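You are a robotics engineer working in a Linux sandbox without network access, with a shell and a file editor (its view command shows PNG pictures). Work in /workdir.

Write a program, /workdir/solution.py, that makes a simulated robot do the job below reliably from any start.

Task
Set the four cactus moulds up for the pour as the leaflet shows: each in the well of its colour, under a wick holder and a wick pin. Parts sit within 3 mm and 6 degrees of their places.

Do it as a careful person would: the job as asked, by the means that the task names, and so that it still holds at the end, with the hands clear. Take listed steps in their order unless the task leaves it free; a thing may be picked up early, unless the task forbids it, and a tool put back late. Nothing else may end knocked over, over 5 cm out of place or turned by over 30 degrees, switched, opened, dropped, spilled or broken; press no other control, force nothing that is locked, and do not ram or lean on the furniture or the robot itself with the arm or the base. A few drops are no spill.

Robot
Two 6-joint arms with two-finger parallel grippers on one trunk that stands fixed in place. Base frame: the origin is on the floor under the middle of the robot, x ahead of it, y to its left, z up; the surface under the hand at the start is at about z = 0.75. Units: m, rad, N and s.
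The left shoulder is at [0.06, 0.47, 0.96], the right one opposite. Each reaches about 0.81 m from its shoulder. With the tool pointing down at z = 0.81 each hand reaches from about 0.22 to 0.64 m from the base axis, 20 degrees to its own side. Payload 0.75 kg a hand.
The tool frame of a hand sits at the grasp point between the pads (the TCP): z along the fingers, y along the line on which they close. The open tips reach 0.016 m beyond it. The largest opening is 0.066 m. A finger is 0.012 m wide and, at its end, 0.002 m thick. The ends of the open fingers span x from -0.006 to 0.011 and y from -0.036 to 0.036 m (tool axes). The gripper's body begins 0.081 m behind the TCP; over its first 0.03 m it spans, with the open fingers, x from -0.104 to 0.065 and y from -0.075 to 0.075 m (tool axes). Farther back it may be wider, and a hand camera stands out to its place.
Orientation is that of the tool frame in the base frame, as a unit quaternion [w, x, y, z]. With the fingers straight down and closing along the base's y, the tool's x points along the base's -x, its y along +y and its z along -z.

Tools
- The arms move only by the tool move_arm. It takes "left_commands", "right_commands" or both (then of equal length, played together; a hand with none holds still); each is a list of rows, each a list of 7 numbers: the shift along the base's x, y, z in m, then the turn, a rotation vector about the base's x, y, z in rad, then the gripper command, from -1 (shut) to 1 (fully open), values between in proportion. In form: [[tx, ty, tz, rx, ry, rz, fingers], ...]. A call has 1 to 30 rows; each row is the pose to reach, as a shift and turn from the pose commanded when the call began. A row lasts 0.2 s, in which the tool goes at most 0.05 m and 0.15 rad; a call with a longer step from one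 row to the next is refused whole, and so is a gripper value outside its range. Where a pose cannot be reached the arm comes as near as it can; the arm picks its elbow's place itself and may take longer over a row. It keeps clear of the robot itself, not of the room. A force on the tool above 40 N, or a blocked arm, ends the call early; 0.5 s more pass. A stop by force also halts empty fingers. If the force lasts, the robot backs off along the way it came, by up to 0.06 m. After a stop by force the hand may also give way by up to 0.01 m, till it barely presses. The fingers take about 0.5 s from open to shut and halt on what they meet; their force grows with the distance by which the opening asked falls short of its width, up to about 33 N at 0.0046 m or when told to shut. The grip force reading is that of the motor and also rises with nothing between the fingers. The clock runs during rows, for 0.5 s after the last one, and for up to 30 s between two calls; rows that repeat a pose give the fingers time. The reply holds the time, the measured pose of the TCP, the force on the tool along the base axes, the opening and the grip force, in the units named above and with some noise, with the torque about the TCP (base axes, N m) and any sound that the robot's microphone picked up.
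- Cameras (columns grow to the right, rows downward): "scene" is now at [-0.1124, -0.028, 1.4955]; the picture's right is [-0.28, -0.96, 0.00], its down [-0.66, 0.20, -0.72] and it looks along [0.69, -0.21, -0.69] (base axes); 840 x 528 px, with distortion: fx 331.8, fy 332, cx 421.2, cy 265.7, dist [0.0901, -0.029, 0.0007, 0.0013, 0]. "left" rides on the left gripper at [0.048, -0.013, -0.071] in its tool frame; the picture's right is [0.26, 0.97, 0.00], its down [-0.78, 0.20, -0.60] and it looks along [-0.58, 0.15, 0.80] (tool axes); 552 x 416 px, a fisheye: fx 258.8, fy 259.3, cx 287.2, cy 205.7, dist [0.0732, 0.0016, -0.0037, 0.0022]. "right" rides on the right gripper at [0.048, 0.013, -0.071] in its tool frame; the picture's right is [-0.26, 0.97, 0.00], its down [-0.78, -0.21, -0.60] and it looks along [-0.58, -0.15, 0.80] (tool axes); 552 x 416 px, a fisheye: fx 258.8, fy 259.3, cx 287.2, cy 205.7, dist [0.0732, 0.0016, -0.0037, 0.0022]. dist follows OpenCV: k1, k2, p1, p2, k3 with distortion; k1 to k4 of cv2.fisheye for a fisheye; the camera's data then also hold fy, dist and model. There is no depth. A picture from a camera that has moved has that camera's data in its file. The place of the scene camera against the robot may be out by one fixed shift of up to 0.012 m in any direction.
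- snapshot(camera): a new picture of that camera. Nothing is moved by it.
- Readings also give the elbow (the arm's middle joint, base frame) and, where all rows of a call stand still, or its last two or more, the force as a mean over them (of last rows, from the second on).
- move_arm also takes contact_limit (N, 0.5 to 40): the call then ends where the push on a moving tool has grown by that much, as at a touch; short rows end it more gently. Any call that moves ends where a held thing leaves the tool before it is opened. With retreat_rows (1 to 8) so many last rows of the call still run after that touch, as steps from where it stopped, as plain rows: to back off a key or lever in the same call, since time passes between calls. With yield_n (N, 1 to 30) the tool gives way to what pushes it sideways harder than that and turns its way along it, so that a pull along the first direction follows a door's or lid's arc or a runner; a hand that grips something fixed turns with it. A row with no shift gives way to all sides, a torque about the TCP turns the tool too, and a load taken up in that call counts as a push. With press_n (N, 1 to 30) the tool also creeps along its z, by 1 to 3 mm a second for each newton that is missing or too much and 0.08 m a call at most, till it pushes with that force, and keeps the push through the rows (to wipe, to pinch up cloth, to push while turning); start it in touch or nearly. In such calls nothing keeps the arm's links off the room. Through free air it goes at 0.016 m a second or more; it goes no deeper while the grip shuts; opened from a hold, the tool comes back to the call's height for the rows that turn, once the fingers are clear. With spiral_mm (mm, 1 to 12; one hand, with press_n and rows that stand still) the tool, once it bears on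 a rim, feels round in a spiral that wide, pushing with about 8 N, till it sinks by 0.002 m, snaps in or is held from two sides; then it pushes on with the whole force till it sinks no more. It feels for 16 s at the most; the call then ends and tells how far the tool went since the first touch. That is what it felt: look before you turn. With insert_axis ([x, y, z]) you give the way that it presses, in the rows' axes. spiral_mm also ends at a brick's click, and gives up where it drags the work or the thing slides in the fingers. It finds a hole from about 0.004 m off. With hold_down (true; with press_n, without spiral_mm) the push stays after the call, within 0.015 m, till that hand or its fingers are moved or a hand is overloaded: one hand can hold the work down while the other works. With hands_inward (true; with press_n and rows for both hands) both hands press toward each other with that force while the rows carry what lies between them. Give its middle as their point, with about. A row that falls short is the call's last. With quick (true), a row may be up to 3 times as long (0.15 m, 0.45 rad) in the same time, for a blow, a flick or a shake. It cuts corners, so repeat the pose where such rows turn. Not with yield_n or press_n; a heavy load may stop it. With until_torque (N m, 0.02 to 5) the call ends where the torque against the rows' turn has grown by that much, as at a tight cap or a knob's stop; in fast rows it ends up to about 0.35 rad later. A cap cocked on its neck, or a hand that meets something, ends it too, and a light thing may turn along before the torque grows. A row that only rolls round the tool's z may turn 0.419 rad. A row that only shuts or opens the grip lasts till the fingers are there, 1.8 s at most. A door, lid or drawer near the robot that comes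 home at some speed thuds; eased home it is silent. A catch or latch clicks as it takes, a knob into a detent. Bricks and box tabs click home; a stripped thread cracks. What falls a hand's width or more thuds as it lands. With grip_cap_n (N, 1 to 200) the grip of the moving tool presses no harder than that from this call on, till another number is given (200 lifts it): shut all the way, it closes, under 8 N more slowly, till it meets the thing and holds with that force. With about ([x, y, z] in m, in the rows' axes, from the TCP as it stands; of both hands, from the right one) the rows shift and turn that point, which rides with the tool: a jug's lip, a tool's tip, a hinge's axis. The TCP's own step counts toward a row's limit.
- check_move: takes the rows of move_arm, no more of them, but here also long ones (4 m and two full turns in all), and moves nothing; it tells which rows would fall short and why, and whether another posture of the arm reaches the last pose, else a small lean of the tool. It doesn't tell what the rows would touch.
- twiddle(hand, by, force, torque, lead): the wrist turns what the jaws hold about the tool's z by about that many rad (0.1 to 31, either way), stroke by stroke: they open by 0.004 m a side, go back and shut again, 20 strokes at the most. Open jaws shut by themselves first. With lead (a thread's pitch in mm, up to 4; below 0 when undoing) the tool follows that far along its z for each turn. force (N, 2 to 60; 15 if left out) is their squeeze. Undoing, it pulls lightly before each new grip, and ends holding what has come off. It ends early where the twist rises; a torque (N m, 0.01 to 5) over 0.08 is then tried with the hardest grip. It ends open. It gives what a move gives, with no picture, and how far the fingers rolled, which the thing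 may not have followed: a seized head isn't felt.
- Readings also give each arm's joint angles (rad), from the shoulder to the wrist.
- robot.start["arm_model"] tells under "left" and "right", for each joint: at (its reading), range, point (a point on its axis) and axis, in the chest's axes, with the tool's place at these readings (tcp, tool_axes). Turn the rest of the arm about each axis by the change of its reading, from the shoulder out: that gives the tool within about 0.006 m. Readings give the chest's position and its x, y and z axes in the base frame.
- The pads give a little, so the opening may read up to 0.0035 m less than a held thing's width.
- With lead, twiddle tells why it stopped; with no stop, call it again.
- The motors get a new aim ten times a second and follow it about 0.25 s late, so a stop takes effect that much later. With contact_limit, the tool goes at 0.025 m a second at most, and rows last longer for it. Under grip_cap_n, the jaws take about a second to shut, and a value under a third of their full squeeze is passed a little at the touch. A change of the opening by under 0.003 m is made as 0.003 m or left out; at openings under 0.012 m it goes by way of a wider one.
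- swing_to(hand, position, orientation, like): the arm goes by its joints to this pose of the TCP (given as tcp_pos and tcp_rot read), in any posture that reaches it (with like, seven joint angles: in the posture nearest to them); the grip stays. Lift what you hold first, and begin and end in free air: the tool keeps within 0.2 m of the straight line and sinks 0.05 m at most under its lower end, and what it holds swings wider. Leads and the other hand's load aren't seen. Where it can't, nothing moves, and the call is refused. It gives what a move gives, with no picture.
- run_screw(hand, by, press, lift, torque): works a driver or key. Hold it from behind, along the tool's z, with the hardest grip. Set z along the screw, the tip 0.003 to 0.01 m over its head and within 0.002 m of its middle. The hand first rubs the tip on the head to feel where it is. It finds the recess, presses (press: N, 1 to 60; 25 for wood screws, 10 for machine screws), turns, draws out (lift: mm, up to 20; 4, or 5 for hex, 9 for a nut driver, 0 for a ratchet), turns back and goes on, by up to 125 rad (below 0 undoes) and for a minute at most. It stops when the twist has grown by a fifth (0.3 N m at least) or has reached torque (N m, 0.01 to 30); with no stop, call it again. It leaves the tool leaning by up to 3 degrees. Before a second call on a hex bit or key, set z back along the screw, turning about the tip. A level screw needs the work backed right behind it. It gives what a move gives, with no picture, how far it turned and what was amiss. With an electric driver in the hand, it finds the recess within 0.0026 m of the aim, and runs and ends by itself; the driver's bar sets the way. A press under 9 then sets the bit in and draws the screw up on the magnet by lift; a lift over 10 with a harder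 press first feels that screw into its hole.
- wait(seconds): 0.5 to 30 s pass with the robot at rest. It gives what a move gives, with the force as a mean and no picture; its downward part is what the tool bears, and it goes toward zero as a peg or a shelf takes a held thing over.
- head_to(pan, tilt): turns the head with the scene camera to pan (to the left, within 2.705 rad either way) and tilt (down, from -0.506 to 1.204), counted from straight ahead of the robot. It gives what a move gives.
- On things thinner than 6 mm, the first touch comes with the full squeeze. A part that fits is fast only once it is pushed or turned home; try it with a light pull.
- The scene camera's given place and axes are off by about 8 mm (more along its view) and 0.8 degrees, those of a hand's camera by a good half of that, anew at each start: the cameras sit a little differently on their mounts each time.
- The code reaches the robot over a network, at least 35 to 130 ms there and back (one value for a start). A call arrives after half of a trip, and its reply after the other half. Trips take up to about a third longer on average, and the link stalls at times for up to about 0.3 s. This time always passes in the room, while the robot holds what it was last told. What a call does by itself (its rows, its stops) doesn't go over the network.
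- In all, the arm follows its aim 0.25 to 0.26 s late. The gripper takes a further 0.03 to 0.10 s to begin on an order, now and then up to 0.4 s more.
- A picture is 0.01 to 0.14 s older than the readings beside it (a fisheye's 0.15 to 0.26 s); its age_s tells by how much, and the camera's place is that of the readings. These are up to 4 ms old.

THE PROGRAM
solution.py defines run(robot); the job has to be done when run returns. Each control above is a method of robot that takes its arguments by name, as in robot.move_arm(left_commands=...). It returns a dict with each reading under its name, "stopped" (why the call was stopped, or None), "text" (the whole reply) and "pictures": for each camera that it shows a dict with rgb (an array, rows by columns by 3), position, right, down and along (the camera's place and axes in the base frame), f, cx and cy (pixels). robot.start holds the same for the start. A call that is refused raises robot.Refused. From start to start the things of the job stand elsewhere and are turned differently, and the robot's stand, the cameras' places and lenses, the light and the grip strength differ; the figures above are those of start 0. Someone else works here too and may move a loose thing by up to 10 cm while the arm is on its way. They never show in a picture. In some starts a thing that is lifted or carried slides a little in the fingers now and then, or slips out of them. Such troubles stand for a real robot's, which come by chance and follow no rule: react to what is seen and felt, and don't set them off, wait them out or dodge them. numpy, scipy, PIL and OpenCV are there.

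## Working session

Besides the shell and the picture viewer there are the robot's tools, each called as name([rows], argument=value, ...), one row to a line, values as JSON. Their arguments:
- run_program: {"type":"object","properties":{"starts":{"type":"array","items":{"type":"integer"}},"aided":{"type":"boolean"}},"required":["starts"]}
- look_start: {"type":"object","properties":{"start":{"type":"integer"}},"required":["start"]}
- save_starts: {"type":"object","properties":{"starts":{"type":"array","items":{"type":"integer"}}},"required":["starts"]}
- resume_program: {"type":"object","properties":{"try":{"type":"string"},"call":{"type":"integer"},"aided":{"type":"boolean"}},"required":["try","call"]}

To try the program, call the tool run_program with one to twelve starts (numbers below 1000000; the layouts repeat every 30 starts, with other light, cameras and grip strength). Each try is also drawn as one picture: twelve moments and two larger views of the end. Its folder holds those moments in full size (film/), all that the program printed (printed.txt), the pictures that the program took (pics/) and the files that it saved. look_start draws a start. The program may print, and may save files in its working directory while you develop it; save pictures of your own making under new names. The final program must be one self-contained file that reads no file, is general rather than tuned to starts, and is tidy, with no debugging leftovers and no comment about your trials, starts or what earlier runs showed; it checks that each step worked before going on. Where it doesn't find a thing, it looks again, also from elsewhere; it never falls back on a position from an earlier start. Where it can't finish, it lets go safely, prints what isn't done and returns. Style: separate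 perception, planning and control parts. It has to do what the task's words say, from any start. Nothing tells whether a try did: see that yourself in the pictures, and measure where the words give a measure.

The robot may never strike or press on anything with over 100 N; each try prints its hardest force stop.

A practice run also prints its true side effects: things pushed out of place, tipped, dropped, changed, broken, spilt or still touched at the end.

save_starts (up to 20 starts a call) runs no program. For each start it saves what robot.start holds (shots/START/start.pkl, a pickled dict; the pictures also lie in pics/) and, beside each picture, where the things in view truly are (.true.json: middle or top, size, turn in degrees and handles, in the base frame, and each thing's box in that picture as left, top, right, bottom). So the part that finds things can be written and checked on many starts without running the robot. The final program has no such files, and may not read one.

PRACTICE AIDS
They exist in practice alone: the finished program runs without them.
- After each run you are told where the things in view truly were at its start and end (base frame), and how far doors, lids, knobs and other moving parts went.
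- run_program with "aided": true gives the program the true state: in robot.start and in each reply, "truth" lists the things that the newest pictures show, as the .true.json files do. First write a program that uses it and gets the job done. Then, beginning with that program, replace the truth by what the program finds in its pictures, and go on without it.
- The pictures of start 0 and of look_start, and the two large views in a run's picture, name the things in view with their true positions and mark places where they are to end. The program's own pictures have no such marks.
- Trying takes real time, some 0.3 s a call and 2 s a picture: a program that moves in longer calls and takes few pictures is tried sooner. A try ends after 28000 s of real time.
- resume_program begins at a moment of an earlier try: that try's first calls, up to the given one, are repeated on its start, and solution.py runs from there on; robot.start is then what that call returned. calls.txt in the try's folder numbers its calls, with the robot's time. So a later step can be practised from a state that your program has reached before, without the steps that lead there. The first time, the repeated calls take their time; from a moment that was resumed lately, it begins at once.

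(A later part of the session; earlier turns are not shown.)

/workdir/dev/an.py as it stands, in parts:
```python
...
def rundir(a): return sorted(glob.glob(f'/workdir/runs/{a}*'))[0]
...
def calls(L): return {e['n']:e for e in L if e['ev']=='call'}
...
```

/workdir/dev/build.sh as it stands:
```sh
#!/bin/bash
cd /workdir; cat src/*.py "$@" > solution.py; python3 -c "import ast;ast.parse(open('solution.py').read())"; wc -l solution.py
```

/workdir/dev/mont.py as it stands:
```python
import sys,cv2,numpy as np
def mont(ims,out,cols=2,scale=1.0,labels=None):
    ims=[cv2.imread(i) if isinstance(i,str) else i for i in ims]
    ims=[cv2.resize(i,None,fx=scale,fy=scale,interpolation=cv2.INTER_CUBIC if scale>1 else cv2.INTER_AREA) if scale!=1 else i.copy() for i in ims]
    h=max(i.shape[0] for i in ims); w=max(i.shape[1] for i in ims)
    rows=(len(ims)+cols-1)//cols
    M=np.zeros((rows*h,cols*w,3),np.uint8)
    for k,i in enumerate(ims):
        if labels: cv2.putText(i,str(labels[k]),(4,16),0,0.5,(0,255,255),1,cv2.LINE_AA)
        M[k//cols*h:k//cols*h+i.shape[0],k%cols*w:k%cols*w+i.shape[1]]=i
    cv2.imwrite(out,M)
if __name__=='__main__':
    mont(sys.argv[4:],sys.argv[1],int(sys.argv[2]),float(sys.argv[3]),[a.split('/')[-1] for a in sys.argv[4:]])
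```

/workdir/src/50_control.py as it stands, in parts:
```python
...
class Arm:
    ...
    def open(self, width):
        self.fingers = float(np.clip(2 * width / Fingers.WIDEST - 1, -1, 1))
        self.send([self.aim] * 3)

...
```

```bash
cd /workdir; cat src/60_job.py; cat dev/x3.py dev/hook.py
```

```text
# ============================================================================= the job

class Job:
    HEAD_POSES = ((-0.15, 0.95), (0.3, 0.85), (-0.6, 0.85))     # pan and tilt
    PREPARATIONS, LEGS_PER_SEAT, INSPECTIONS, APPROACHES = 3, 9, 5, 10

    def __init__(self, robot):
        self.robot, self.scene = robot, Scene()
        self.eyes = Eyes(robot, self.scene)
        self.arms = [Arm(robot, side) for side in ("left", "right")]
        self.busy = None            # the arm that is out over the board
        self.last = None            # the part that was handled last
        self.sought = set()         # the parts that the last search didn't find
        self.ready = False          # whether the kit is found and the arms are calibrated
        self.upset = False          # whether the last step went wrong

    @property
    def load(self):
        return self.busy and self.busy.load

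    # ---- getting about

    def park_pose(self, arm):
        return pose(DOWN, [0.3, np.copysign(0.52, arm.kinematics.shoulder[1]), 1.03])

    def use(self, arm):
        """Makes room for this arm."""
        if self.busy is not arm:
            self.park()
        self.busy = arm

    def park(self):
        """Draws the busy arm back; with a part in its hand it remains the busy one."""
        if self.busy:
            self.travel(self.busy, self.park_pose(self.busy))
            self.busy.swing(self.park_pose(self.busy))
            self.busy = self.busy if self.load else None

    def travel(self, arm, goal):
        for run in plan_route(self.scene, arm, goal):
            if len(run) > 1 or np.linalg.norm((run[0] - arm.tool)[:3, 3]) > 4 * MM:
                arm.follow(run)

    def go_to_see(self, point, distance):
        """Brings the hand that suits best to where it sees this point; gives its arm, or None if neither can."""
        views = [(*plan_view(self.scene, arm, point, distance), arm) for arm in self.arms]
        tool, cost, arm = min(views, key=lambda view: view[1] - (view[2] is self.busy))
        if not np.isfinite(cost):
            return None
        self.use(arm)
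        self.travel(arm, tool)
        arm.open(Fingers.WIDEST)
        return arm

    # ---- looking

    def look(self, arm, expected=None):
        """A look with a hand's camera, which has to show the kit, and the expected part, where they are believed to be."""
        sight = self.eyes.look(arm) or self.eyes.look(arm)
        if sight is None or self.scene.stand in sight.absent:
            raise Mishap(f"the {arm.side} camera doesn't show the kit where it should be")
        missed = [body for body in self.scene.parts if body in sight.absent or body is expected and sight.shares.get(body, 0) < 0.5]
        for part in missed:
            self.scene.refuted.append(transform(part.at, part.shape.middle))
            self.scene.lose(part)
        if missed:
            raise Mishap("a part isn't where it was")
        return sight

    def search(self):
        """Looks for the lost parts with the hands' cameras, from all over the board and round it."""
        last = next((part.at for part in self.scene.lost if part.at is not None), self.scene.board.at)
        points = flat_grid(self.scene.board.at, (0.07, 0.4), 0.133)
        for point in sorted(points, key=lambda point: np.linalg.norm(point - last[:3, 3])):
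            arm = self.scene.lost and self.go_to_see(point, 0.22)
            sight = arm and self.eyes.look(arm)
            if sight:
                self.eyes.search(sight)
        self.sought = set(self.scene.lost)

    def examine(self, part):
        """Finds a part anew from close by, as a look from afar may mistake how it lies."""
        scene, middle = self.scene, transform(part.at, part.shape.middle)
        arm = self.go_to_see(middle, 0.16)
        if arm is not None:
            scene.lose(part)
            sight = self.look(arm)
            scene.find(part, sight.view, sight.camera, sight.riders)
            if part in scene.lost:
                scene.refuted.append(middle)
                raise Mishap("a part isn't where it seemed to be")
            scene.accept(part)
        scene.strayed.discard(part)

    def inspect(self):
        """Looks at every well from close by, with empty hands; a part that isn't seated after all is a mishap."""
        self.set_down()
        for colour in COLOURS:
            arm = self.go_to_see(transform(self.scene.seat_pose(Seat(Holder, colour)), Z * 10 * MM), 0.15)
            if arm is not None:
                shares = self.look(arm).shares
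                for seat, part in list(self.scene.seated.items()):
                    if seat.colour == colour and shares.get(part, 1) < 0.35:
                        self.scene.lose(part)
                        raise Mishap(f"the {colour} well isn't as it was left")

    # ---- getting ready

    def prepare(self):
        for arm in self.arms:
            arm.swing(self.park_pose(arm))
        self.busy = None
        for pan, tilt in self.HEAD_POSES:
            self.robot.head_to(pan=pan, tilt=tilt)
            if self.eyes.survey():
                break
        else:
            raise Mishap("the stand isn't to be seen")
        for arm in self.arms[::-1]:
            self.calibrate(arm)
        if self.scene.lost:
            self.search()

    def calibrate(self, arm):
        """Learns afresh where the arm truly is, from a wide view of the kit."""
        self.use(arm)
        side, mount = np.sign(arm.kinematics.shoulder[1]), arm.calibration.mount
        for x, y in ((-0.06, 0.16), (-0.1, 0.1), (-0.03, 0.22), (-0.12, 0.2), (-0.04, 0.06)):
            arm.calibration = Calibration(arm.kinematics, mount)
            tool, cost = plan_view(self.scene, arm, transform(self.scene.stand.at, [x, side * y, 0.02]), 0.22)
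            if np.isfinite(cost):
                self.travel(arm, tool)
                view = self.eyes.picture(arm.side)
                sight = (self.ready or self.eyes.find_mount(arm, view)) and self.eyes.look(arm, view)
                if sight and min(sight.shares.get(self.scene.stand, 0), sight.shares.get(self.scene.board, 1) + 0.1) > 0.65:
                    return
        raise Mishap(f"the {arm.side} camera can't be matched to the kit")

    # ---- picking up

    def pick(self, arm, part, grasp):
        shape, handling = part.shape, HANDLING[type(part.shape)]
        self.travel(arm, shifted(part.at @ grasp, Z * 45 * MM))
        arm.open(shape.WIDTH + APPROACH_ROOM)
        self.look(arm, part)
        if self.scene.accept(part):
            return
        arm.move(shifted(part.at @ grasp, Z * 17 * MM))
        self.look(arm, part)
        for attempt in range(4):
            arm.move(part.at @ grasp, gently=True)
            self.look(arm)
            error = (arm.tool - part.at @ grasp)[:3, 3] / (1 + 0.25 * attempt)
            if np.linalg.norm(error[:2]) < 2 * MM and abs(error[2]) < 1.4 * MM:
                break
            arm.move(shifted(part.at @ grasp, Z * 8 * MM))
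        else:
            raise Mishap("the hand doesn't come to the part")
        arm.shut(handling.grip)
        if not -7 * MM < arm.width - shape.WIDTH < 3 * MM:
            arm.open(shape.WIDTH + APPROACH_ROOM)
            self.scene.lose(part)
            raise Mishap("the grasp missed")
        at = inverse(arm.tool) @ part.at
        at[1, 3] -= transform(at, Z * handling.pinch)[1]
        arm.load, part.at = Load(part, at, arm.width), None
        if not isinstance(shape, Pin) and self.look(arm).shares[arm.load] > 0.55:
            self.eyes.gauge_load(arm, arm.load.origin)
        arm.move(within_reach(arm, shifted(arm.tool, Z * (handling.entry + 12 * MM))), gently=True, free=False)
        self.look(arm)

    def fetch(self, seat):
        """Picks up a part for this seat; gives the pose at which to put it down for another grasp, if it needs one."""
        scene = self.scene
        missing = set(scene.suited(seat)) & set(scene.lost)
        if missing - self.sought or missing == set(scene.suited(seat)):
            self.search()
        for part in scene.suited(seat):
            if part in scene.strayed and part not in scene.lost:
                self.examine(part)
        if seat in scene.seated:
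            return None
        goal = scene.seat_pose(seat)
        parts = [part for part in scene.suited(seat) if part not in scene.lost]
        for part in sorted(parts, key=lambda part: (part is not self.last, np.linalg.norm((part.at - goal)[:3, 3]))):
            leg = plan_leg(scene, self.arms, part, goal)
            if leg is not None:
                self.last = part
                self.use(leg.arm)
                self.pick(leg.arm, part, leg.grasp)
                return leg.stop
            scene.strayed.add(part)
        raise Mishap("no part for it can be found and grasped")

    # ---- putting down

    def place(self, arm, where, entry):
        """Lowers the held part to the pose where(), which it enters at that height, and lets it go.

        It goes down by stages.  Where it isn't lined up, or catches, it rises for a new approach.
        """
        load, shape = arm.load, arm.load.shape
        before, inside = HANDLING[type(shape)].play
        stages = [(entry + 3 * MM, before), (entry - 6 * MM, inside)] if entry else []

        def lower(height, play=np.inf):
            """Tells whether the part has come down to this height, lined up within play."""
            arm.move(shifted(where() @ option, Z * height) @ inverse(load.at), gently=True, free=height > entry + 2.5 * MM)
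            if height < entry:
                self.scene.jostle()
            if self.look(arm).shares[load] < 0.3:
                raise Mishap("the held part doesn't show where it should")
            sideways, upward, tilt = misfit(shape, arm.tool @ load.at, where())
            return sideways < play and upward < height + 2.7 * MM and tilt < 3 * DEG

        for attempt in range(self.APPROACHES):
            plan = plan_placing(self.scene, arm, [where()], entry)
            if plan is None:
                raise Mishap("the part has come to sit too badly in the fingers")
            _, option, gap = plan
            if attempt == 0:
                self.travel(arm, shifted(where() @ option, Z * (entry + 22 * MM)) @ inverse(load.at))
            self.look(arm)
            lower(entry + 9 * MM + gap * (not entry))
            if all(lower(height, play * (1 + 0.1 * attempt)) for height, play in stages):
                gap = (plan_placing(self.scene, arm, [where()], entry) or plan)[2]
                if lower(gap):
                    return self.release(arm, where() @ option)
            upward = misfit(shape, arm.tool @ load.at, where())[1]
            arm.move(within_reach(arm, shifted(arm.tool, Z * (entry + 16 * MM - upward))), gently=True, free=False)
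        raise Mishap("the part doesn't go in")

    def release(self, arm, goal):
        """Lets the held part go over the goal pose, draws back and sees where it has come to rest."""
        part, arm.load = arm.load.part, None
        part.at, part.doubt = goal, level_doubt(goal, [1.5, 1.5, 3], [1.5, 1.5, 1.5])
        arm.open(part.shape.WIDTH + RELEASE_ROOM)
        arm.move(within_reach(arm, shifted(arm.tool, Z * 30 * MM)), gently=True)
        sight = self.look(arm, part)
        if not self.scene.accept(part):
            self.scene.settle(part, sight.view, sight.camera, sight.riders)

    def set_down(self, stop=None):
        """Puts the held part down: at the stop, or else back where it was, or else on any free place."""
        arm, load, scene = self.busy, self.load, self.scene
        if load is None:
            return
        free = free_places(scene, load.shape, room(scene), rests(load.shape)[isinstance(load.shape, Pin):2])
        free = sorted(free, key=lambda at: np.linalg.norm((at - arm.tool)[:2, 3]))
        for places in ([] if stop is None else [stop], [load.origin] * (load.tries < 3), free[:len(free) // 4], free):
            sunk = len(places) == 1 and room(scene).depth(places[0][None], np.vstack(load.shape.pieces), 0)[0] > 5 * MM
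            entry = HANDLING[type(load.shape)].entry * sunk
            plan = plan_placing(scene, arm, places, entry)
            if plan is not None:
                return self.place(arm, lambda: plan[0], entry)
        raise Mishap("there is nowhere to put the part down")

    def let_go(self):
        """The last resort: lowers the held part to just over whatever lies under it, and opens the hand."""
        arm = self.busy
        if arm.load:
            lift = lift_needed(room(self.scene), arm.tool[None], arm.width, 2 * MM, arm.load)[0]
            arm.move(shifted(arm.tool, Z * min(lift, 0)), gently=True, free=False)
            self.scene.lose(arm.load.part)
            arm.load = None
            arm.open(Fingers.WIDEST)

    # ---- the whole of it

    def advance(self, seat):
        """Brings a part one leg nearer to this seat."""
        stop = None if self.load else self.fetch(seat)
        arm, entry = self.busy, HANDLING[seat.kind].entry
        if self.load:
            arm.load.tries += 1
            if (stop is None and arm.load.tries < 3 and arm.load.part in self.scene.suited(seat)
                    and plan_placing(self.scene, arm, [self.scene.seat_pose(seat)], entry)):
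                self.place(arm, lambda: self.scene.seat_pose(seat), entry)
            else:
                self.set_down(stop)

    def recover(self):
        """After a mishap: draws the hand up and finds out how things stand."""
        scene, arm, sight = self.scene, self.busy, None
        scene.jostle()
        if arm:
            if arm.dropped:
                arm.load.part.at = arm.load.origin
                scene.lose(arm.load.part)
                arm.load = None
            arm.move(plan_rise(scene, arm, 0 if arm.load else 30 * MM), gently=True, free=False)
            arm.swing(arm.aim)
            if not arm.load:
                arm.open(Fingers.WIDEST)
            sight = self.eyes.look(arm)
            if sight:
                self.eyes.search(sight)
        if sight is None or scene.stand in sight.absent or scene.lost and not self.load:
            self.park()
            self.eyes.survey()
        if arm and sight is None:
            self.calibrate(arm)

    def attempt(self, step, *arguments):
        """Takes a step, after clearing up if the last one went wrong; tells whether it went well."""
        try:
            if self.upset and self.ready:
                self.recover()
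            self.upset = False
            step(*arguments)
        except Exception as trouble:
            print(f"{step.__name__}: {trouble}")
            self.upset = True
        return not self.upset

    def next_seat(self, legs):
        return next((seat for seat in SEATS if seat not in self.scene.seated and legs[seat] < self.LEGS_PER_SEAT
                     and all(other in self.scene.seated for other in below(seat))), None)

    def work(self):
        """Fills the seats in their order, as far as it can, and inspects them; tells whether the inspection went well."""
        self.ready = any(self.attempt(self.prepare) for _ in range(self.PREPARATIONS))
        legs = Counter()
        while self.ready and legs[None] < self.INSPECTIONS:
            seat = self.next_seat(legs)
            legs[seat] += 1
            if seat is not None:
                self.attempt(self.advance, seat)
            elif self.attempt(self.inspect) and self.next_seat(legs) is None:
                return True
        return False

    def finish(self, inspected):
        """Leaves the hands empty and clear, and tells what isn't done."""
        for step in (self.set_down, self.set_down, self.let_go):
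            if self.load:
                self.attempt(step)
        if not any(self.attempt(self.park) for _ in range(2)):
            print("not done: the hands are not drawn back")
        for seat in SEATS:
            if seat not in self.scene.seated:
                print(f"not done: the {seat.kind.__name__.lower()} at the {seat.colour} well")
        if not inspected:
            print("not done: the last check of the wells")


def run(robot):
    job = Job(robot)
    job.finish(job.work())


# ---- experiment: injected drops
DROP = {Mould: 0.35, Holder: 0.35, Pin: 0.35}
MAXDROPS = 5


class _Dropper:
    def __init__(self, robot):
        self._r, self.start, self.Refused = robot, robot.start, robot.Refused
        self.rng = np.random.default_rng(int(abs(robot.start["right_tcp_pos"][0]) * 1e4 + abs(robot.start["left_force"][0]) * 1e3))
        self.load, self.left, self.drops = None, None, 0

    def __getattr__(self, name):
        return getattr(self._r, name)

    def move_arm(self, **kw):
        job, rng = self.job, self.rng
        if job.load is not self.load:
            self.load, self.left = job.load, None
            if job.load and self.drops < MAXDROPS and rng.random() < DROP[type(job.load.shape)]:
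                self.left = int(rng.integers(8, 48))
        key = "left_commands" if "left_commands" in kw else "right_commands"
        rows = np.array(kw[key])
        if self.left is None or not job.load or rows[0, 6] > -1:
            return self._r.move_arm(**kw)
        if self.left >= len(rows):
            self.left -= len(rows)
            return self._r.move_arm(**kw)
        rows = rows[:self.left + 3].copy()
        rows[self.left:, 6] = min(1, 2 * (job.busy.width + 0.014) / 0.066 - 1)
        self.left, self.drops = None, self.drops + 1
        reply = self._r.move_arm(**{key: rows.tolist()})
        aim = job.busy.aim
        aim = pose(turn(rows[-1, 3:6]) @ aim[:3, :3], aim[:3, 3] + rows[-1, :3])
        now = job.busy.read_pose(reply)
        row = [*(now - aim)[:3, 3], *turn_vector(now[:3, :3] @ aim[:3, :3].T), -1]
        reply = dict(self._r.move_arm(**{key: [row] * 6}))
        reply["stopped"] = "DROP " + type(job.load.shape).__name__
        return reply


def run(robot):
    robot = _Dropper(robot)
    robot.job = job = Job(robot)
    job.finish(job.work())


# ---- development hook
import pickle, time, traceback
_LOG = []
_run = run


class _Spy:
    def __init__(self, robot):
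        self._robot, self.start, self.Refused, self.n, self.truth = robot, robot.start, robot.Refused, 0, None

    def __getattr__(self, name):
        f = getattr(self._robot, name)

        def call(**kw):
            r = f(**kw)
            self.n += 1
            e = {k: v for k, v in r.items() if k not in ("pictures", "arm_model")}
            if name == "snapshot":
                e["pic"] = {k: v for k, v in r["pictures"][kw["camera"]].items() if k != "rgb"}
            _LOG.append(dict(ev="call", n=self.n, name=name, kw=kw, reply=e))
            return r
        return call


def _state(b):
    return None if b is None else (None if b.at is None else b.at.copy(), None if b.doubt is None else b.doubt.copy())


def _wrap(cls, name, before=None, after=None):
    f = getattr(cls, name)

    def g(self, *a, **k):
        e = dict(ev=name, n0=_SPY.n)
        if before:
            e.update(before(self, *a, **k))
        _LOG.append(e)
        t = time.process_time()
        try:
            r = f(self, *a, **k)
        except Exception as x:
            e["error"] = repr(x)
            if not isinstance(x, Mishap) and not hasattr(x, "noted"):
                x.noted = True
                _LOG.append(dict(ev="mishap", n=_SPY.n, text=traceback.format_exc()[-900:]))
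            raise
        finally:
            e["n"], e["cpu"] = _SPY.n, time.process_time() - t
        if after:
            e.update(after(self, r, *a, **k))
        return r
    g.__name__ = name
    setattr(cls, name, g)


def _all(scene):
    return [scene.board, scene.stand] + scene.parts


def _pre_look(self, arm, *a, **k):
    c = arm.calibration
    return dict(side=arm.side, joints=arm.joints.copy(), width=arm.width, mount=c.mount.copy(), prior=c.camera(arm.joints), bodies0=[_state(b) for b in _all(self.scene)],
                lost=[_all(self.scene).index(b) for b in self.scene.lost], load0=_state(arm.load), squash=arm.load and getattr(arm.load.shape, 'points', None), held=_all(self.scene).index(arm.load.part) if arm.load else None)


def _post_look(self, r, arm, *a, **k):
    B = _all(self.scene)
    return dict(camera=r and r.camera, tool=arm.tool, bodies=[_state(b) for b in B], load=_state(arm.load), cal=arm.calibration.state.copy(), bias=arm.load and arm.load.bias,
                shares=r and {(B.index(b) if b in B else "load"): s for b, s in r.shares.items()})


_wrap(Eyes, "look", _pre_look, _post_look)
_wrap(Arm, "follow", lambda s, tools, gently=False, free=True: dict(side=s.side, start=s.tool, target=list(tools)[-1], gently=gently, free=free, q0=s.joints.copy()),
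      lambda s, r, *a, **k: dict(tool=s.tool, aim=s.aim.copy(), corr=s.softness.correction.copy(), drag=s.softness.way.copy(), q=s.joints.copy()))
_wrap(Job, "pick", lambda s, arm, part, grasp: dict(side=arm.side, part=_all(s.scene).index(part), at=part.at.copy(), grasp=grasp))
_wrap(Job, "place", lambda s, arm, where, *a, **k: dict(side=arm.side, goal=where()))
_wrap(Job, "advance", lambda s, seat: dict(seat=(seat.kind.__name__, seat.colour)))
_wrap(Scene, "find", lambda s, part, *a, **k: dict(part=_all(s).index(part)), lambda s, r, part, *a, **k: dict(found=part not in s.lost, at=_state(part)))
_wrap(Scene, "accept", lambda s, part: dict(part=_all(s).index(part), at=inverse(s.stand.at) @ part.at), lambda s, r, part: dict(ok=r))
_wrap(Job, "recover")
_wrap(Job, "prepare")
_wrap(Job, "set_down")
_wrap(Job, "park")
_wrap(Job, "examine")
_wrap(Job, "calibrate")
_wrap(Job, "inspect")
_wrap(Job, "search")
_wrap(Eyes, "survey", None, lambda s, r: dict(ok=r, head=s.head, bodies=[_state(b) for b in _all(s.scene)]))
_wrap(Eyes, "find_mount", None, lambda s, r, arm, view: dict(ok=r, mount=arm.calibration.mount))
_mishap_init = Mishap.__init__


def _noted(self, *a):
    _LOG.append(dict(ev="mishap", n=_SPY.n, text=a[0]))
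    _mishap_init(self, *a)


Mishap.__init__ = _noted


def run(robot):
    global _SPY
    _SPY = _Spy(robot)
    _LOG.append(dict(ev="start", truth=robot.start.get("truth"), model=robot.start["arm_model"]))
    t = time.process_time()
    import builtins
    said = []

    def short(*a):
        text = " ".join(map(str, a))
        said.append(text)
        if len(said) <= 14 or text.startswith("not done"):
            builtins.print(_SPY.n, text[:70].replace("the ", ""))
    globals()["print"] = short
    try:
        _run(_SPY)
    except Exception:
        builtins.print(traceback.format_exc()[-600:])
    builtins.print("calls", _SPY.n, "cpu %.0f" % (time.process_time() - t), "mishaps", sum(e["ev"] == "mishap" for e in _LOG))
    pickle.dump(_LOG, open("log.pkl", "wb"))
```

```bash
cd /workdir; dev/build.sh
```

```text
1920 solution.py
```

run_program(starts=[101,112])

```text
start 101: the program ran to its end; ended at 618 s after 401 calls; force stops 0; side effects: none; picture: runs/019_start101/film.png
truly, at the start (base frame, m): pink cactus mould middle [0.415, 0.185, 0.779], turned -90.0 degrees; three-hole wick holder middle [0.415, -0.33, 0.773], turned -90.0 degrees; wick pin middle [0.285, -0.29, 0.792], turned -90.0 degrees; blue cactus mould middle [0.315, 0.185, 0.779], turned -90.0 degrees; three-hole wick holder middle [0.415, -0.37, 0.773], turned -90.0 degrees; wick pin middle [0.285, -0.34, 0.792], turned -90.0 degrees; yellow cactus mould middle [0.415, 0.097, 0.779], turned -90.0 degrees; three-hole wick holder middle [0.415, -0.41, 0.773], turned -90.0 degrees; wick pin middle [0.285, -0.39, 0.792], turned -90.0 degrees; purple cactus mould middle [0.315, 0.097, 0.779], turned -90.0 degrees; three-hole wick holder middle [0.415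, -0.45, 0.773], turned -90.0 degrees; wick pin middle [0.285, -0.44, 0.792], turned -90.0 degrees; brown mailer box middle [0.552, 0.3, 0.763], turned -88.0 degrees; cactus mould board middle [0.355, -0.12, 0.778], turned -90.0 degrees; mould stand middle [0.415, -0.12, 0.789], turned -90.0 degrees; tabbed wick middle [0.6, 0.215, 0.785], turned -90.0 degrees
truly, at the end (base frame, m): pink cactus mould middle [0.415, 0.0, 0.787], turned -90.0 degrees; three-hole wick holder middle [0.415, 0.0, 0.81], turned -90.0 degrees; wick pin middle [0.415, 0.0, 0.799], turned -87.0 degrees; blue cactus mould middle [0.414, -0.081, 0.787], turned 22.0 degrees; three-hole wick holder middle [0.414, -0.08, 0.81], turned -90.0 degrees; wick pin middle [0.414, -0.08, 0.799], turned -89.0 degrees; yellow cactus mould middle [0.415, -0.16, 0.787], turned 158.0 degrees; three-hole wick holder middle [0.415, -0.16, 0.81], turned -90.0 degrees; wick pin middle [0.415, -0.161, 0.799], turned -91.0 degrees; purple cactus mould middle [0.416, -0.24, 0.787], turned -90.0 degrees; three-hole wick holder middle [0.415, -0.241, 0.81], turned -90.0 degrees; wick pin middle [0.414, -0.241, 0.799], turned -89.0 degrees; small flower mould middle [0.534, -0.633, 0.756], turned -65.0 degrees; flat daisy mould middle [0.573, -0.561, 0.755], turned -77.0 degrees; cactus mould middle [0.537, -0.688, 0.769], turned -90.0 degrees; ink pad middle [0.6, 0.445, 0.758], turned -90.0 degrees
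truly, parts that move: kitchen scale tare button slides from 0 (shut) to 2 (open) mm: -0 at the start, -0 to -0 on the way, -0 at the end; tool case lid turns from 0 (shut) to 100 (open) degrees: -0 at the start, -0 to -0 on the way, -0 at the end

start 112: the program ran to its end; ended at 1264 s after 714 calls; force stops 0; side effects: none; picture: runs/019_start112/film.png
truly, at the start (base frame, m): pink cactus mould middle [0.465, 0.285, 0.779], turned -90.0 degrees; three-hole wick holder middle [0.465, -0.23, 0.773], turned -90.0 degrees; wick pin middle [0.335, -0.19, 0.792], turned -90.0 degrees; blue cactus mould middle [0.365, 0.285, 0.779], turned -90.0 degrees; three-hole wick holder middle [0.465, -0.27, 0.773], turned -90.0 degrees; wick pin middle [0.335, -0.24, 0.792], turned -90.0 degrees; yellow cactus mould middle [0.465, 0.197, 0.779], turned -90.0 degrees; three-hole wick holder middle [0.465, -0.31, 0.773], turned -90.0 degrees; wick pin middle [0.335, -0.29, 0.792], turned -90.0 degrees; purple cactus mould middle [0.365, 0.197, 0.779], turned -90.0 degrees; three-hole wick holder middle [0.465, -0.35, 0.773], turned -90.0 degrees; wick pin middle [0.335, -0.34, 0.792], turned -90.0 degrees; cactus mould board middle [0.405, -0.02, 0.778], turned -90.0 degrees; mould stand middle [0.465, -0.02, 0.789], turned -90.0 degrees; seven-cup succulent mould middle [0.611, -0.063, 0.836], turned -80.0 degrees; kitchen scale tare button middle [0.589, 0.07, 0.769], slid to -0.0 (shut 0.0, open 0.002)
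truly, at the end (base frame, m): pink cactus mould middle [0.466, 0.1, 0.787], turned -90.0 degrees; three-hole wick holder middle [0.465, 0.099, 0.81], turned -90.0 degrees; wick pin middle [0.465, 0.099, 0.799], turned 61.0 degrees; blue cactus mould middle [0.465, 0.02, 0.787], turned -90.0 degrees; three-hole wick holder middle [0.466, 0.02, 0.81], turned -90.0 degrees; wick pin middle [0.335, -0.24, 0.792], turned -90.0 degrees; yellow cactus mould middle [0.466, -0.061, 0.787], turned -90.0 degrees; three-hole wick holder middle [0.466, -0.06, 0.81], turned -90.0 degrees; wick pin middle [0.465, 0.02, 0.799], turned -85.0 degrees; purple cactus mould middle [0.465, -0.14, 0.787], turned -90.0 degrees; three-hole wick holder middle [0.465, -0.141, 0.81], turned -90.0 degrees; wick pin middle [0.466, -0.06, 0.799], turned -88.0 degrees; cactus mould middle [0.587, -0.588, 0.769], turned -90.0 degrees; small flower mould middle [0.584, -0.533, 0.756], turned -65.0 degrees; brown mailer box middle [0.602, 0.4, 0.763], turned -88.0 degrees; flat daisy mould middle [0.623, -0.461, 0.755], turned -77.0 degrees
truly, parts that move: kitchen scale tare button slides from 0 (shut) to 2 (open) mm: -0 at the start, -0 to -0 on the way, -0 at the end; tool case lid turns from 0 (shut) to 100 (open) degrees: -0 at the start, -0 to -0 on the way, -0 at the end; heat dial turns from 0 (shut) to 252 (open) degrees: 0 at the start, 0 to 0 on the way, 0 at the end
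advance: a part isn't where it was
advance: the grasp missed
advance: the grasp missed
advance: a part isn't where it was
advance: no part for it can be found and grasped
advance: a part isn't where it seemed to be
advance: no part for it can be found and grasped
advance: a part isn't where it seemed to be
advance: a part isn't where it was
advance: a part isn't where it seemed to be
advance: a part isn't where it seemed to be
advance: a part isn't where it seemed to be
advance: a part isn't where it seemed to be
not done: the pin at the purple well
```

```bash
cd /workdir; ls runs/019_start112 | head; ls runs/019_start112/pics | wc -l; cat runs/019_start112/printed.txt | head -30; head -5 runs/019_start112/calls.txt; grep -n "grip_cap" runs/019_start112/calls.txt | cut -c1-200 | head -40
```

```text
calls.txt
film
film.png
pics
printed.txt
solution.py
550
advance: a part isn't where it was
advance: the grasp missed
advance: the grasp missed
advance: a part isn't where it was
advance: no part for it can be found and grasped
advance: a part isn't where it seemed to be
advance: no part for it can be found and grasped
advance: a part isn't where it seemed to be
advance: a part isn't where it was
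advance: a part isn't where it seemed to be
advance: a part isn't where it seemed to be
advance: a part isn't where it seemed to be
advance: a part isn't where it seemed to be
not done: the pin at the purple well
1 1.1 s swing_to
2 3.6 s swing_to
3 4.8 s head_to
4 5.0 s snapshot
5 21.2 s move_arm
```

View /workdir/runs/019_start112/film.png

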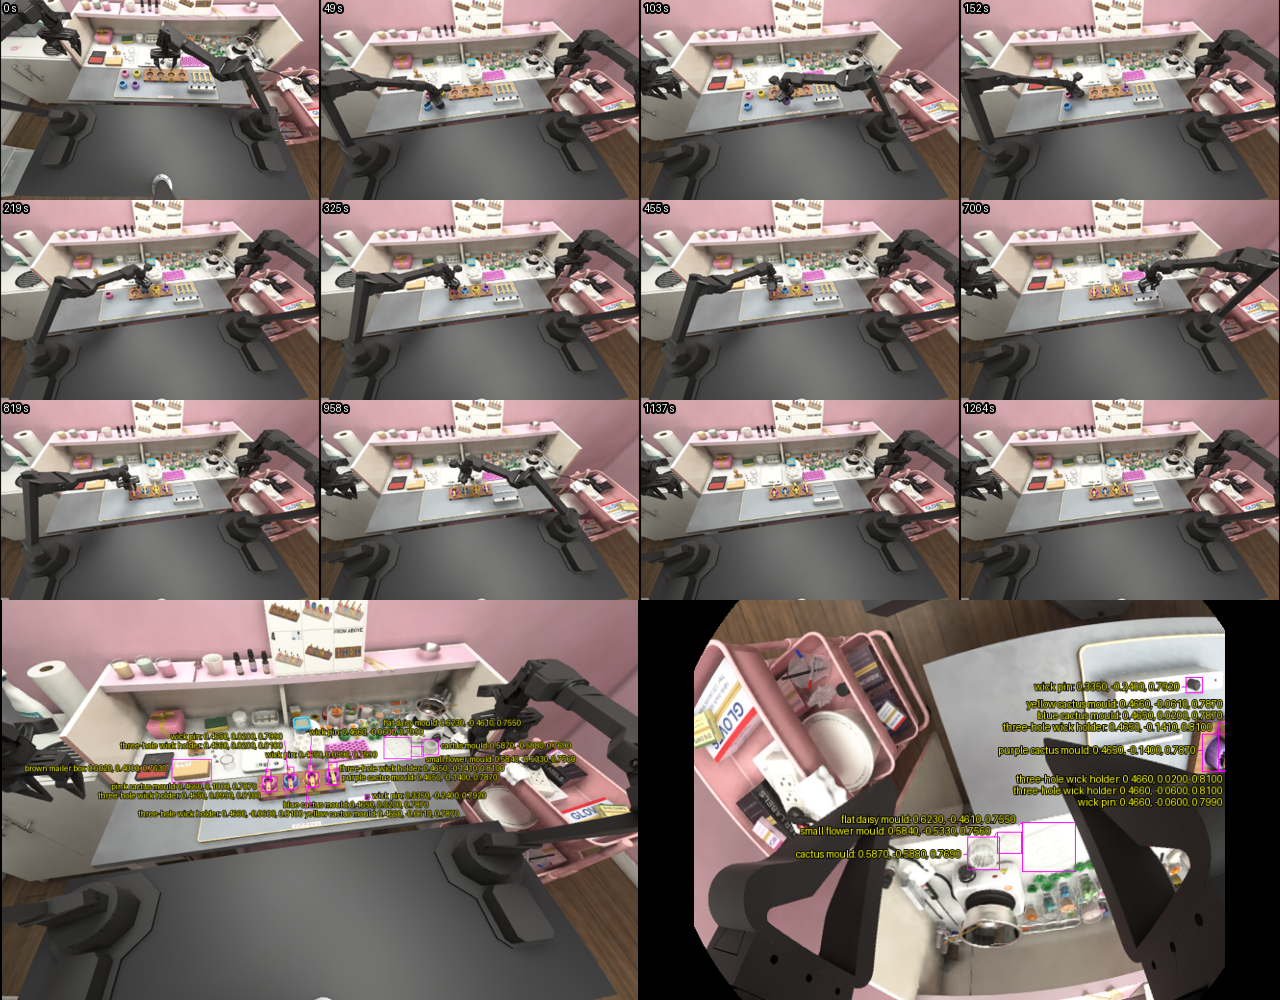

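```bash
cd /workdir; awk '{print $1,$2,$4}' runs/019_start112/calls.txt | sed -n '370,714p' | tr '\n' ';' | sed 's/move_arm/m/g; s/snapshot/S/g; s/swing_to/SW/g' | cut -c1-5000; ls runs/019_start112/pics | tail -5; cat dev/multi.py; cat dev/an.py
```

```text
370 594.0 m;371 594.2 S;372 598.6 m;373 600.0 m;374 600.1 S;375 601.9 m;376 602.0 S;377 604.5 m;378 604.7 S;379 607.2 m;380 607.3 S;381 610.4 m;382 610.5 S;383 614.1 m;384 614.2 S;385 616.4 m;386 616.5 S;387 618.5 m;388 618.6 S;389 620.6 m;390 620.7 S;391 622.3 m;392 622.4 S;393 624.0 m;394 627.5 m;395 627.7 S;396 634.5 m;397 635.9 m;398 636.0 S;399 637.8 m;400 637.9 S;401 640.5 m;402 640.6 S;403 642.8 m;404 644.2 m;405 649.5 m;406 650.3 SW;407 651.8 m;408 651.9 S;409 658.9 m;410 662.1 m;411 663.3 m;412 663.4 S;413 670.6 m;414 673.7 m;415 676.8 m;416 676.9 S;417 678.7 m;418 678.8 S;419 681.4 m;420 681.5 S;421 683.6 m;422 684.9 m;423 690.1 m;424 691.1 SW;425 692.5 m;426 692.6 S;427 699.5 m;428 701.8 m;429 703.0 m;430 703.1 S;431 710.2 m;432 712.5 m;433 715.4 m;434 715.6 S;435 717.3 m;436 717.4 S;437 720.0 m;438 720.1 S;439 722.9 m;440 727.8 m;441 728.1 S;442 729.7 m;443 736.4 m;444 740.6 m;445 740.7 S;446 743.1 m;447 743.2 S;448 744.7 m;449 744.9 S;450 746.8 m;451 747.0 S;452 750.5 m;453 750.6 S;454 756.1 m;455 756.2 S;456 760.1 m;457 760.9 SW;458 761.0 S;459 769.0 m;460 773.3 m;461 774.7 m;462 774.9 S;463 777.2 m;464 777.3 S;465 779.0 m;466 779.2 S;467 781.1 m;468 781.2 S;469 785.0 m;470 785.1 S;471 786.7 m;472 790.1 m;473 790.2 S;474 797.0 m;475 798.1 m;476 799.0 SW;477 805.1 m;478 807.2 m;479 807.3 S;480 812.4 m;481 814.8 m;482 814.9 S;483 816.7 m;484 816.8 S;485 819.2 m;486 819.3 S;487 820.9 m;488 823.0 m;489 823.2 S;490 825.7 m;491 825.8 S;492 829.2 m;493 829.3 S;494 831.5 m;495 831.6 S;496 834.0 m;497 834.1 S;498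 835.9 m;499 836.0 S;500 838.8 m;501 839.0 S;502 841.1 m;503 841.2 S;504 843.2 m;505 843.4 S;506 846.3 m;507 846.4 S;508 848.9 m;509 849.0 S;510 851.0 m;511 851.1 S;512 853.9 m;513 854.1 S;514 856.6 m;515 856.7 S;516 858.7 m;517 858.8 S;518 860.9 m;519 861.1 S;520 862.6 m;521 862.7 S;522 864.5 m;523 868.0 m;524 868.1 S;525 874.6 m;526 875.5 SW;527 882.1 m;528 883.0 m;529 884.5 m;530 884.6 S;531 886.5 m;532 886.6 S;533 889.1 m;534 889.3 S;535 892.0 m;536 897.0 m;537 897.1 S;538 898.7 m;539 905.3 m;540 909.6 m;541 909.7 S;542 911.9 m;543 912.0 S;544 914.0 m;545 914.1 S;546 916.0 m;547 916.1 S;548 919.9 m;549 920.0 S;550 921.7 m;551 925.6 m;552 925.7 S;553 931.3 m;554 932.7 m;555 932.9 S;556 934.6 m;557 934.8 S;558 937.3 m;559 937.5 S;560 939.1 m;561 941.0 m;562 941.1 S;563 943.7 m;564 948.6 m;565 948.7 S;566 950.4 m;567 955.0 m;568 955.1 S;569 957.8 m;570 957.9 S;571 960.1 m;572 960.2 S;573 962.7 m;574 962.8 S;575 964.8 m;576 964.9 S;577 967.5 m;578 967.6 S;579 969.6 m;580 969.8 S;581 973.7 m;582 973.8 S;583 975.4 m;584 979.1 m;585 979.2 S;586 984.6 m;587 986.1 m;588 986.2 S;589 988.0 m;590 988.1 S;591 990.7 m;592 990.8 S;593 993.5 m;594 998.5 m;595 998.6 S;596 1000.3 m;597 1004.8 m;598 1004.9 S;599 1007.4 m;600 1007.5 S;601 1009.3 m;602 1009.5 S;603 1011.6 m;604 1011.8 S;605 1015.6 m;606 1015.7 S;607 1017.1 m;608 1020.6 m;609 1020.8 S;610 1024.8 m;611 1025.7 SW;612 1027.3 m;613 1027.5 S;614 1029.6 m;615 1036.0 m;616 1038.5 m;617 1039.7 m;618 1039.8 S;619 1047.9 m;620 1052.3 m;621 1053.2 SW;622 1054.4 m;623 1054.5 S;624 1059.1 m;625 1060.4 m;626 1060.5 S;627 1066.0 m;628 1066.8 SW;629 1068.0 m;630 1068.2 S;631 1071.2 m;632 1072.5 m;633 1072.6 S;634 1077.5 m;635 1078.4 SW;636 1079.6 m;637 1079.7 S;638 1086.5 m;639 1087.4 SW;640 1087.5 S;641 1094.1 m;642 1095.6 m;643 1097.2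 m;644 1097.3 S;645 1104.1 m;646 1105.0 SW;647 1111.7 m;648 1113.1 m;649 1115.5 m;650 1115.7 S;651 1123.1 m;652 1123.9 SW;653 1125.4 m;654 1125.5 S;655 1128.6 m;656 1135.2 m;657 1136.3 m;658 1137.2 SW;659 1137.3 S;660 1142.4 m;661 1143.6 m;662 1143.7 S;663 1148.3 m;664 1149.2 SW;665 1150.4 m;666 1150.6 S;667 1156.1 m;668 1157.0 SW;669 1157.1 S;670 1163.7 m;671 1164.9 m;672 1165.0 S;673 1171.4 m;674 1172.2 SW;675 1173.5 m;676 1173.6 S;677 1178.4 m;678 1179.8 m;679 1181.1 m;680 1181.2 S;681 1187.7 m;682 1188.6 SW;683 1189.8 m;684 1190.0 S;685 1193.6 m;686 1200.3 m;687 1201.2 SW;688 1201.3 S;689 1209.7 m;690 1210.9 m;691 1211.0 S;692 1216.0 m;693 1216.9 SW;694 1218.2 m;695 1218.3 S;696 1225.5 m;697 1226.4 SW;698 1232.1 m;699 1233.3 m;700 1233.5 S;701 1235.9 m;702 1237.1 m;703 1237.2 S;704 1239.5 m;705 1240.7 m;706 1240.8 S;707 1247.7 m;708 1248.6 m;709 1249.5 SW;710 1255.6 m;711 1256.8 m;712 1257.0 S;713 1263.4 m;714 1264.3 SW;
757_right.png
760_right.json
760_right.png
766_left.json
766_left.png
exec(open('/workdir/dev/an.py').read().split('\nif __name__')[0])
cols,scale=int(sys.argv[1]),float(sys.argv[2]); ims=[]; cache={}
for a in sys.argv[3:]:
    r,n=a.split(':'); raw=n.endswith('r'); n=int(n.rstrip('r'))
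    if r not in cache: d,L=load(r); cache[r]=(d,L,calls(L))
    d,L,C=cache[r]; e=[e for e in L if e['ev']=='look' and e['n']==n]
    im=drawlook(d,C,e[0],scale) if e and not raw else dots(viewof(d,C,n),[],scale)
    ims.append(cv2.resize(im,(int(552*scale),int(416*scale))) if im.shape[1]!=int(552*scale) else im)
mont(ims,'/workdir/v/a.png',cols,1,sys.argv[3:])
import os
exec(open('/workdir/dev/lib.py').read())
NAMES=['board','stand','Mpu','Mye','Mbl','Mpi','H0','H1','H2','H3','P0','P1','P2','P3']
def rundir(a): return sorted(glob.glob(f'/workdir/runs/{a}*'))[0]
def load(a):
    d=rundir(a); L=pickle.load(open(d+'/log.pkl','rb')); return d,L
def shapes():
    s=Scene(); return [b.shape for b in [s.board,s.stand]+s.parts]
SH=shapes()
def calls(L): return {e['n']:e for e in L if e['ev']=='call'}
def viewof(d,C,n):
    while C[n]['name']!='snapshot': n-=1
    c=C[n]; F=sorted((f for f in glob.glob(d+'/pics/*.png') if '/000_' not in f),key=lambda f:int(f.split('/')[-1].split('_')[0])); ns=[k for k in sorted(C) if C[k]['name']=='snapshot']; f=F[ns.index(n)-len(ns)]
    return View(dict(c['reply']['pic'],rgb=cv2.imread(f)[...,::-1]))
def heldshape(e):
    s=SH[e['held']]
    return s.squeezed(e['load0'][0][1,:3],e['width']+.001) if isinstance(s,Mould) else s
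def drawlook(d,C,e,scale=1.5):
    v=viewof(d,C,e['n']); cam=e['camera'] if e.get('camera') is not None else e['prior'][0]
    B=[Body(s,b[0]) for k,(s,b) in enumerate(zip(SH,e['bodies'])) if b[0] is not None and k not in e.get('lost',())]; tool=cam@inverse(e['mount'])
    if e['load']: B.append(Body(heldshape(e),tool@(e['bias'] if e.get('bias') is not None else np.eye(4))@e['load'][0]))
    return overlay(v,cam,B,[Body(Fingers(e['width']),tool)],scale)
def f1(v): return '['+' '.join('%.1f'%x for x in np.ravel(v))+']'
def truthof(C,e,T):
    tr=C[e['n']]['reply'].get('truth')
    if not tr: return None
    S=[t for t in tr if t['name']=='mould stand'] or [t for c in C.values() for t in c['reply'].get('truth',[]) if t['name']=='mould stand']; S=np.array([*S[0]['centre'][:2],.759])
    sh=SH[e['held']]; m=transform(inverse(e['bodies'][1][0])@T,[0,0,sh.HEIGHT/2]); key={Mould:'cactus mould',Holder:'holder',Pin:'pin'}[type(sh)]
    c=[(np.linalg.norm(np.array(t['centre'])-S-m),k) for k,t in enumerate(tr) if t['name'].endswith(key)]
    if not c: return None
    t=tr[min(c)[1]]; return (m-(np.array(t['centre'])-S))*1e3,t['tilt']
def show(a,n0=0,n1=1e9):
    d,L=load(a); C=calls(L); goal=None
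    for e in L:
        n=e.get('n0',e.get('n',0))
        if e['ev']=='look' and e.get('bodies'): ST=e['bodies'][1][0]
        if e['ev']=='place': goal=inverse(ST)@e['goal']
        if not n0<=n<=n1: continue
        ev=e['ev']
        if ev=='follow':
            if 'tool' not in e: print(n,'follow',e.get('error')); continue
            r=C[e['n']]['reply']; h=e['side']
            print(e['n'],' mv',h[0],'g' if e['gently'] else ' ','F' if e['free'] else ' ',f1((e['target']-e['start'])[:3,3]*1e3),'err',f1((e['tool']-e['target'])[:3,3]*1e3),'%.1f°'%(np.linalg.norm(change_between(e['tool'],e['target'])[:3])/DEG),'w %.1f'%(r[h+'_gripper_width']*1e3),'F',f1(r[h+'_force']))
        elif ev=='look':
            if e.get('camera') is None: print(e['n'],'LOOK FAILED'); continue
            t0=e['prior'][0]@inverse(e['mount']); s=' '.join('%s:%d'%(k if k=='load' else NAMES[k],100*v) for k,v in e['shares'].items() if k in(0,1,'load') or v<0.6)
            x=''
            if e['load']:
                T=e['tool']@e['load'][0]; x='dload '+f1(change_between(e['load0'][0],e['load'][0])*SC)
                st=e['bodies'][1][0]; Tl=inverse(st)@T; x='dload '+f1(change_between(inverse(e['load0'][0]),inverse(e['load'][0]))*SC)
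                if goal is not None: x+=' togoal '+f1((Tl-goal)[:3,3]*1e3)+' tilt %.1f'%(angle_between(T[:3,2],Z)/DEG)
                tr=truthof(C,e,T)
                if tr: x+=' E'+f1(tr[0])+' t%d'%tr[1]
            print(e['n'],'look',f1((e['tool']-t0)[:3,3]*1e3),'%.1f°'%(np.linalg.norm(change_between(e['tool'],t0)[:3])/DEG),s,x)
        elif ev=='call':
            if e['name'] not in('move_arm','snapshot') or e['reply'].get('stopped'): print(n,e['name'],e['reply'].get('stopped'))
            elif 'grip_cap_n' in e['kw']: h='left' if 'left_commands' in e['kw'] else 'right'; print(n,'shut w %.1f f %.1f'%(e['reply'][h+'_gripper_width']*1e3,e['reply'][h+'_gripper_force']))
        elif ev=='mishap': print(n,'MISHAP',e['text'])
        elif ev=='advance': print('=====',e['seat']); goal=None
        elif ev=='pick': print('--- pick',NAMES[e['part']],e['side'],f1(e['at'][:3,3]*1e3),'lean %d'%(np.arccos(-(e['at']@e['grasp'])[2,2])/DEG))
        elif ev=='place': print('--- place',f1(goal[:3,3]*1e3))
        elif ev=='find' and n>6: print(n,'find',NAMES[e['part']],e.get('found'),e.get('found') and f1(e['at'][0][:3,3]*1e3)+f1(e['at'][0][:3,2]*10))
        elif ev=='accept':
            if abs(e['at'][0,3])<.02 and abs(e['at'][1,3])<.14: print(n,'accept',NAMES[e['part']],e['ok'],f1(e['at'][:3,3]*1e3),'tilt %.1f'%(angle_between(e['at'][:3,2],Z)/DEG))
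        elif ev in('recover','inspect','search','survey','examine','calibrate','set_down'): print(n,'#',ev,e.get('ok',''))
        elif ev=='find_mount': print(n,'mount',e['ok'],f1(e['mount'][:3,3]*1e3))
def pics(a,ns,cols=2,scale=1.5,out='v/a.png',raw=False):
    d,L=load(a); C=calls(L); ims=[]
    for n in ns:
        e=[e for e in L if e['ev']=='look' and e['n']==n]
        ims.append(drawlook(d,C,e[0],scale) if e and not raw else dots(viewof(d,C,n),[],scale))
    mont(ims,'/workdir/'+out,cols,1,ns)
if __name__=='__main__':
    a=sys.argv
    if a[1]=='show': show(a[2],*map(int,a[3:]))
    if a[1] in('pics','raw'): pics(a[2],list(map(int,a[5:])),int(a[3]),float(a[4]),raw=a[1]=='raw')
```

```bash
cd /workdir; cat dev/lib.py | head -60; cat > dev/rawp.py <<'E'
exec(open('/workdir/dev/an.py').read().split('\nif __name__')[0])
import json
def rawview(a,n):
    d=rundir(a); ns=[int(l.split()[0]) for l in open(d+'/calls.txt') if 'snapshot' in l]
    F=sorted((f for f in glob.glob(d+'/pics/*.png') if '/000_' not in f),key=lambda f:int(f.split('/')[-1].split('_')[0]))
    return F[ns.index(n)-len(ns)]
if __name__=='__main__':
    a=sys.argv; cols,scale=int(a[2]),float(a[3]); ims=[]
    for n in a[4:]:
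        im=cv2.imread(rawview(a[1],int(n))); ims.append(cv2.resize(im,(int(552*scale),int(416*scale))))
    mont(ims,'/workdir/v/a.png',cols,1,a[4:])
E
python3 dev/rawp.py 019_start112 3 0.9 398 400 402 408 412 416 418 420 426
```

```text
import glob,pickle,sys,time,json
exec(''.join(open(f).read() for f in sorted(glob.glob('/workdir/src/*.py'))))
sys.path.insert(0,'/workdir/dev')
from mont import mont
np.set_printoptions(precision=2,suppress=True,linewidth=200)
def q2R(q): return Rotation.from_quat([q[1],q[2],q[3],q[0]]).as_matrix()
def dots(view,uv,scale=2,col=(0,255,0),im=None):
    if im is None: im=cv2.resize(view.rgb[...,::-1],None,fx=scale,fy=scale,interpolation=cv2.INTER_CUBIC)
    for u in np.asarray(uv).reshape(-1,2):
        if np.all(np.abs(u)<5000): cv2.circle(im,(int(((u[0]+.5)*scale-.5)*8),int(((u[1]+.5)*scale-.5)*8)),7,col,-1,cv2.LINE_AA,3)
    return im
def overlay(view,camera,bodies,blockers=(),scale=1.6):
    im=dots(view,[],scale)
    for b in bodies:
        e=moved_edges(visible_edges(view,camera,b,list(bodies)+list(blockers)),inverse(camera)@b.at)
        if not len(e.point): continue
        px,n,_=edge_pixels(view,e); o,f=search_edges(view,px,n,e.step,1.5); g=f&(np.abs(o)<1)
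        dots(view,px[g],scale,(0,255,0),im); dots(view,px[~g],scale,(0,0,255),im)
    return im
SC=np.array([57.296]*3+[1e3]*3)
def kit(S,d=True):
    S=np.array([S[0],S[1],0.759]); B=[Body(Stand(),pose(None,S)),Body(Board(),pose(None,S+[-0.06,0,0]))]
    B+=[Body(Holder(),pose(None,S+[0,-0.21-0.04*i,0.012])) for i in range(4)]
    B+=[Body(Pin(),pose(None,S+[-0.13,-0.17-0.05*i,0.003])) for i in range(4)]
    B+=[Body(Mould(c),pose(None,S+o),spread(0.01,[2,2,.01]) if d else None) for c,o in zip(COLOURS,([-.1,.217,0],[0,.217,0],[-.1,.305,0],[0,.305,0]))]
    return B
```

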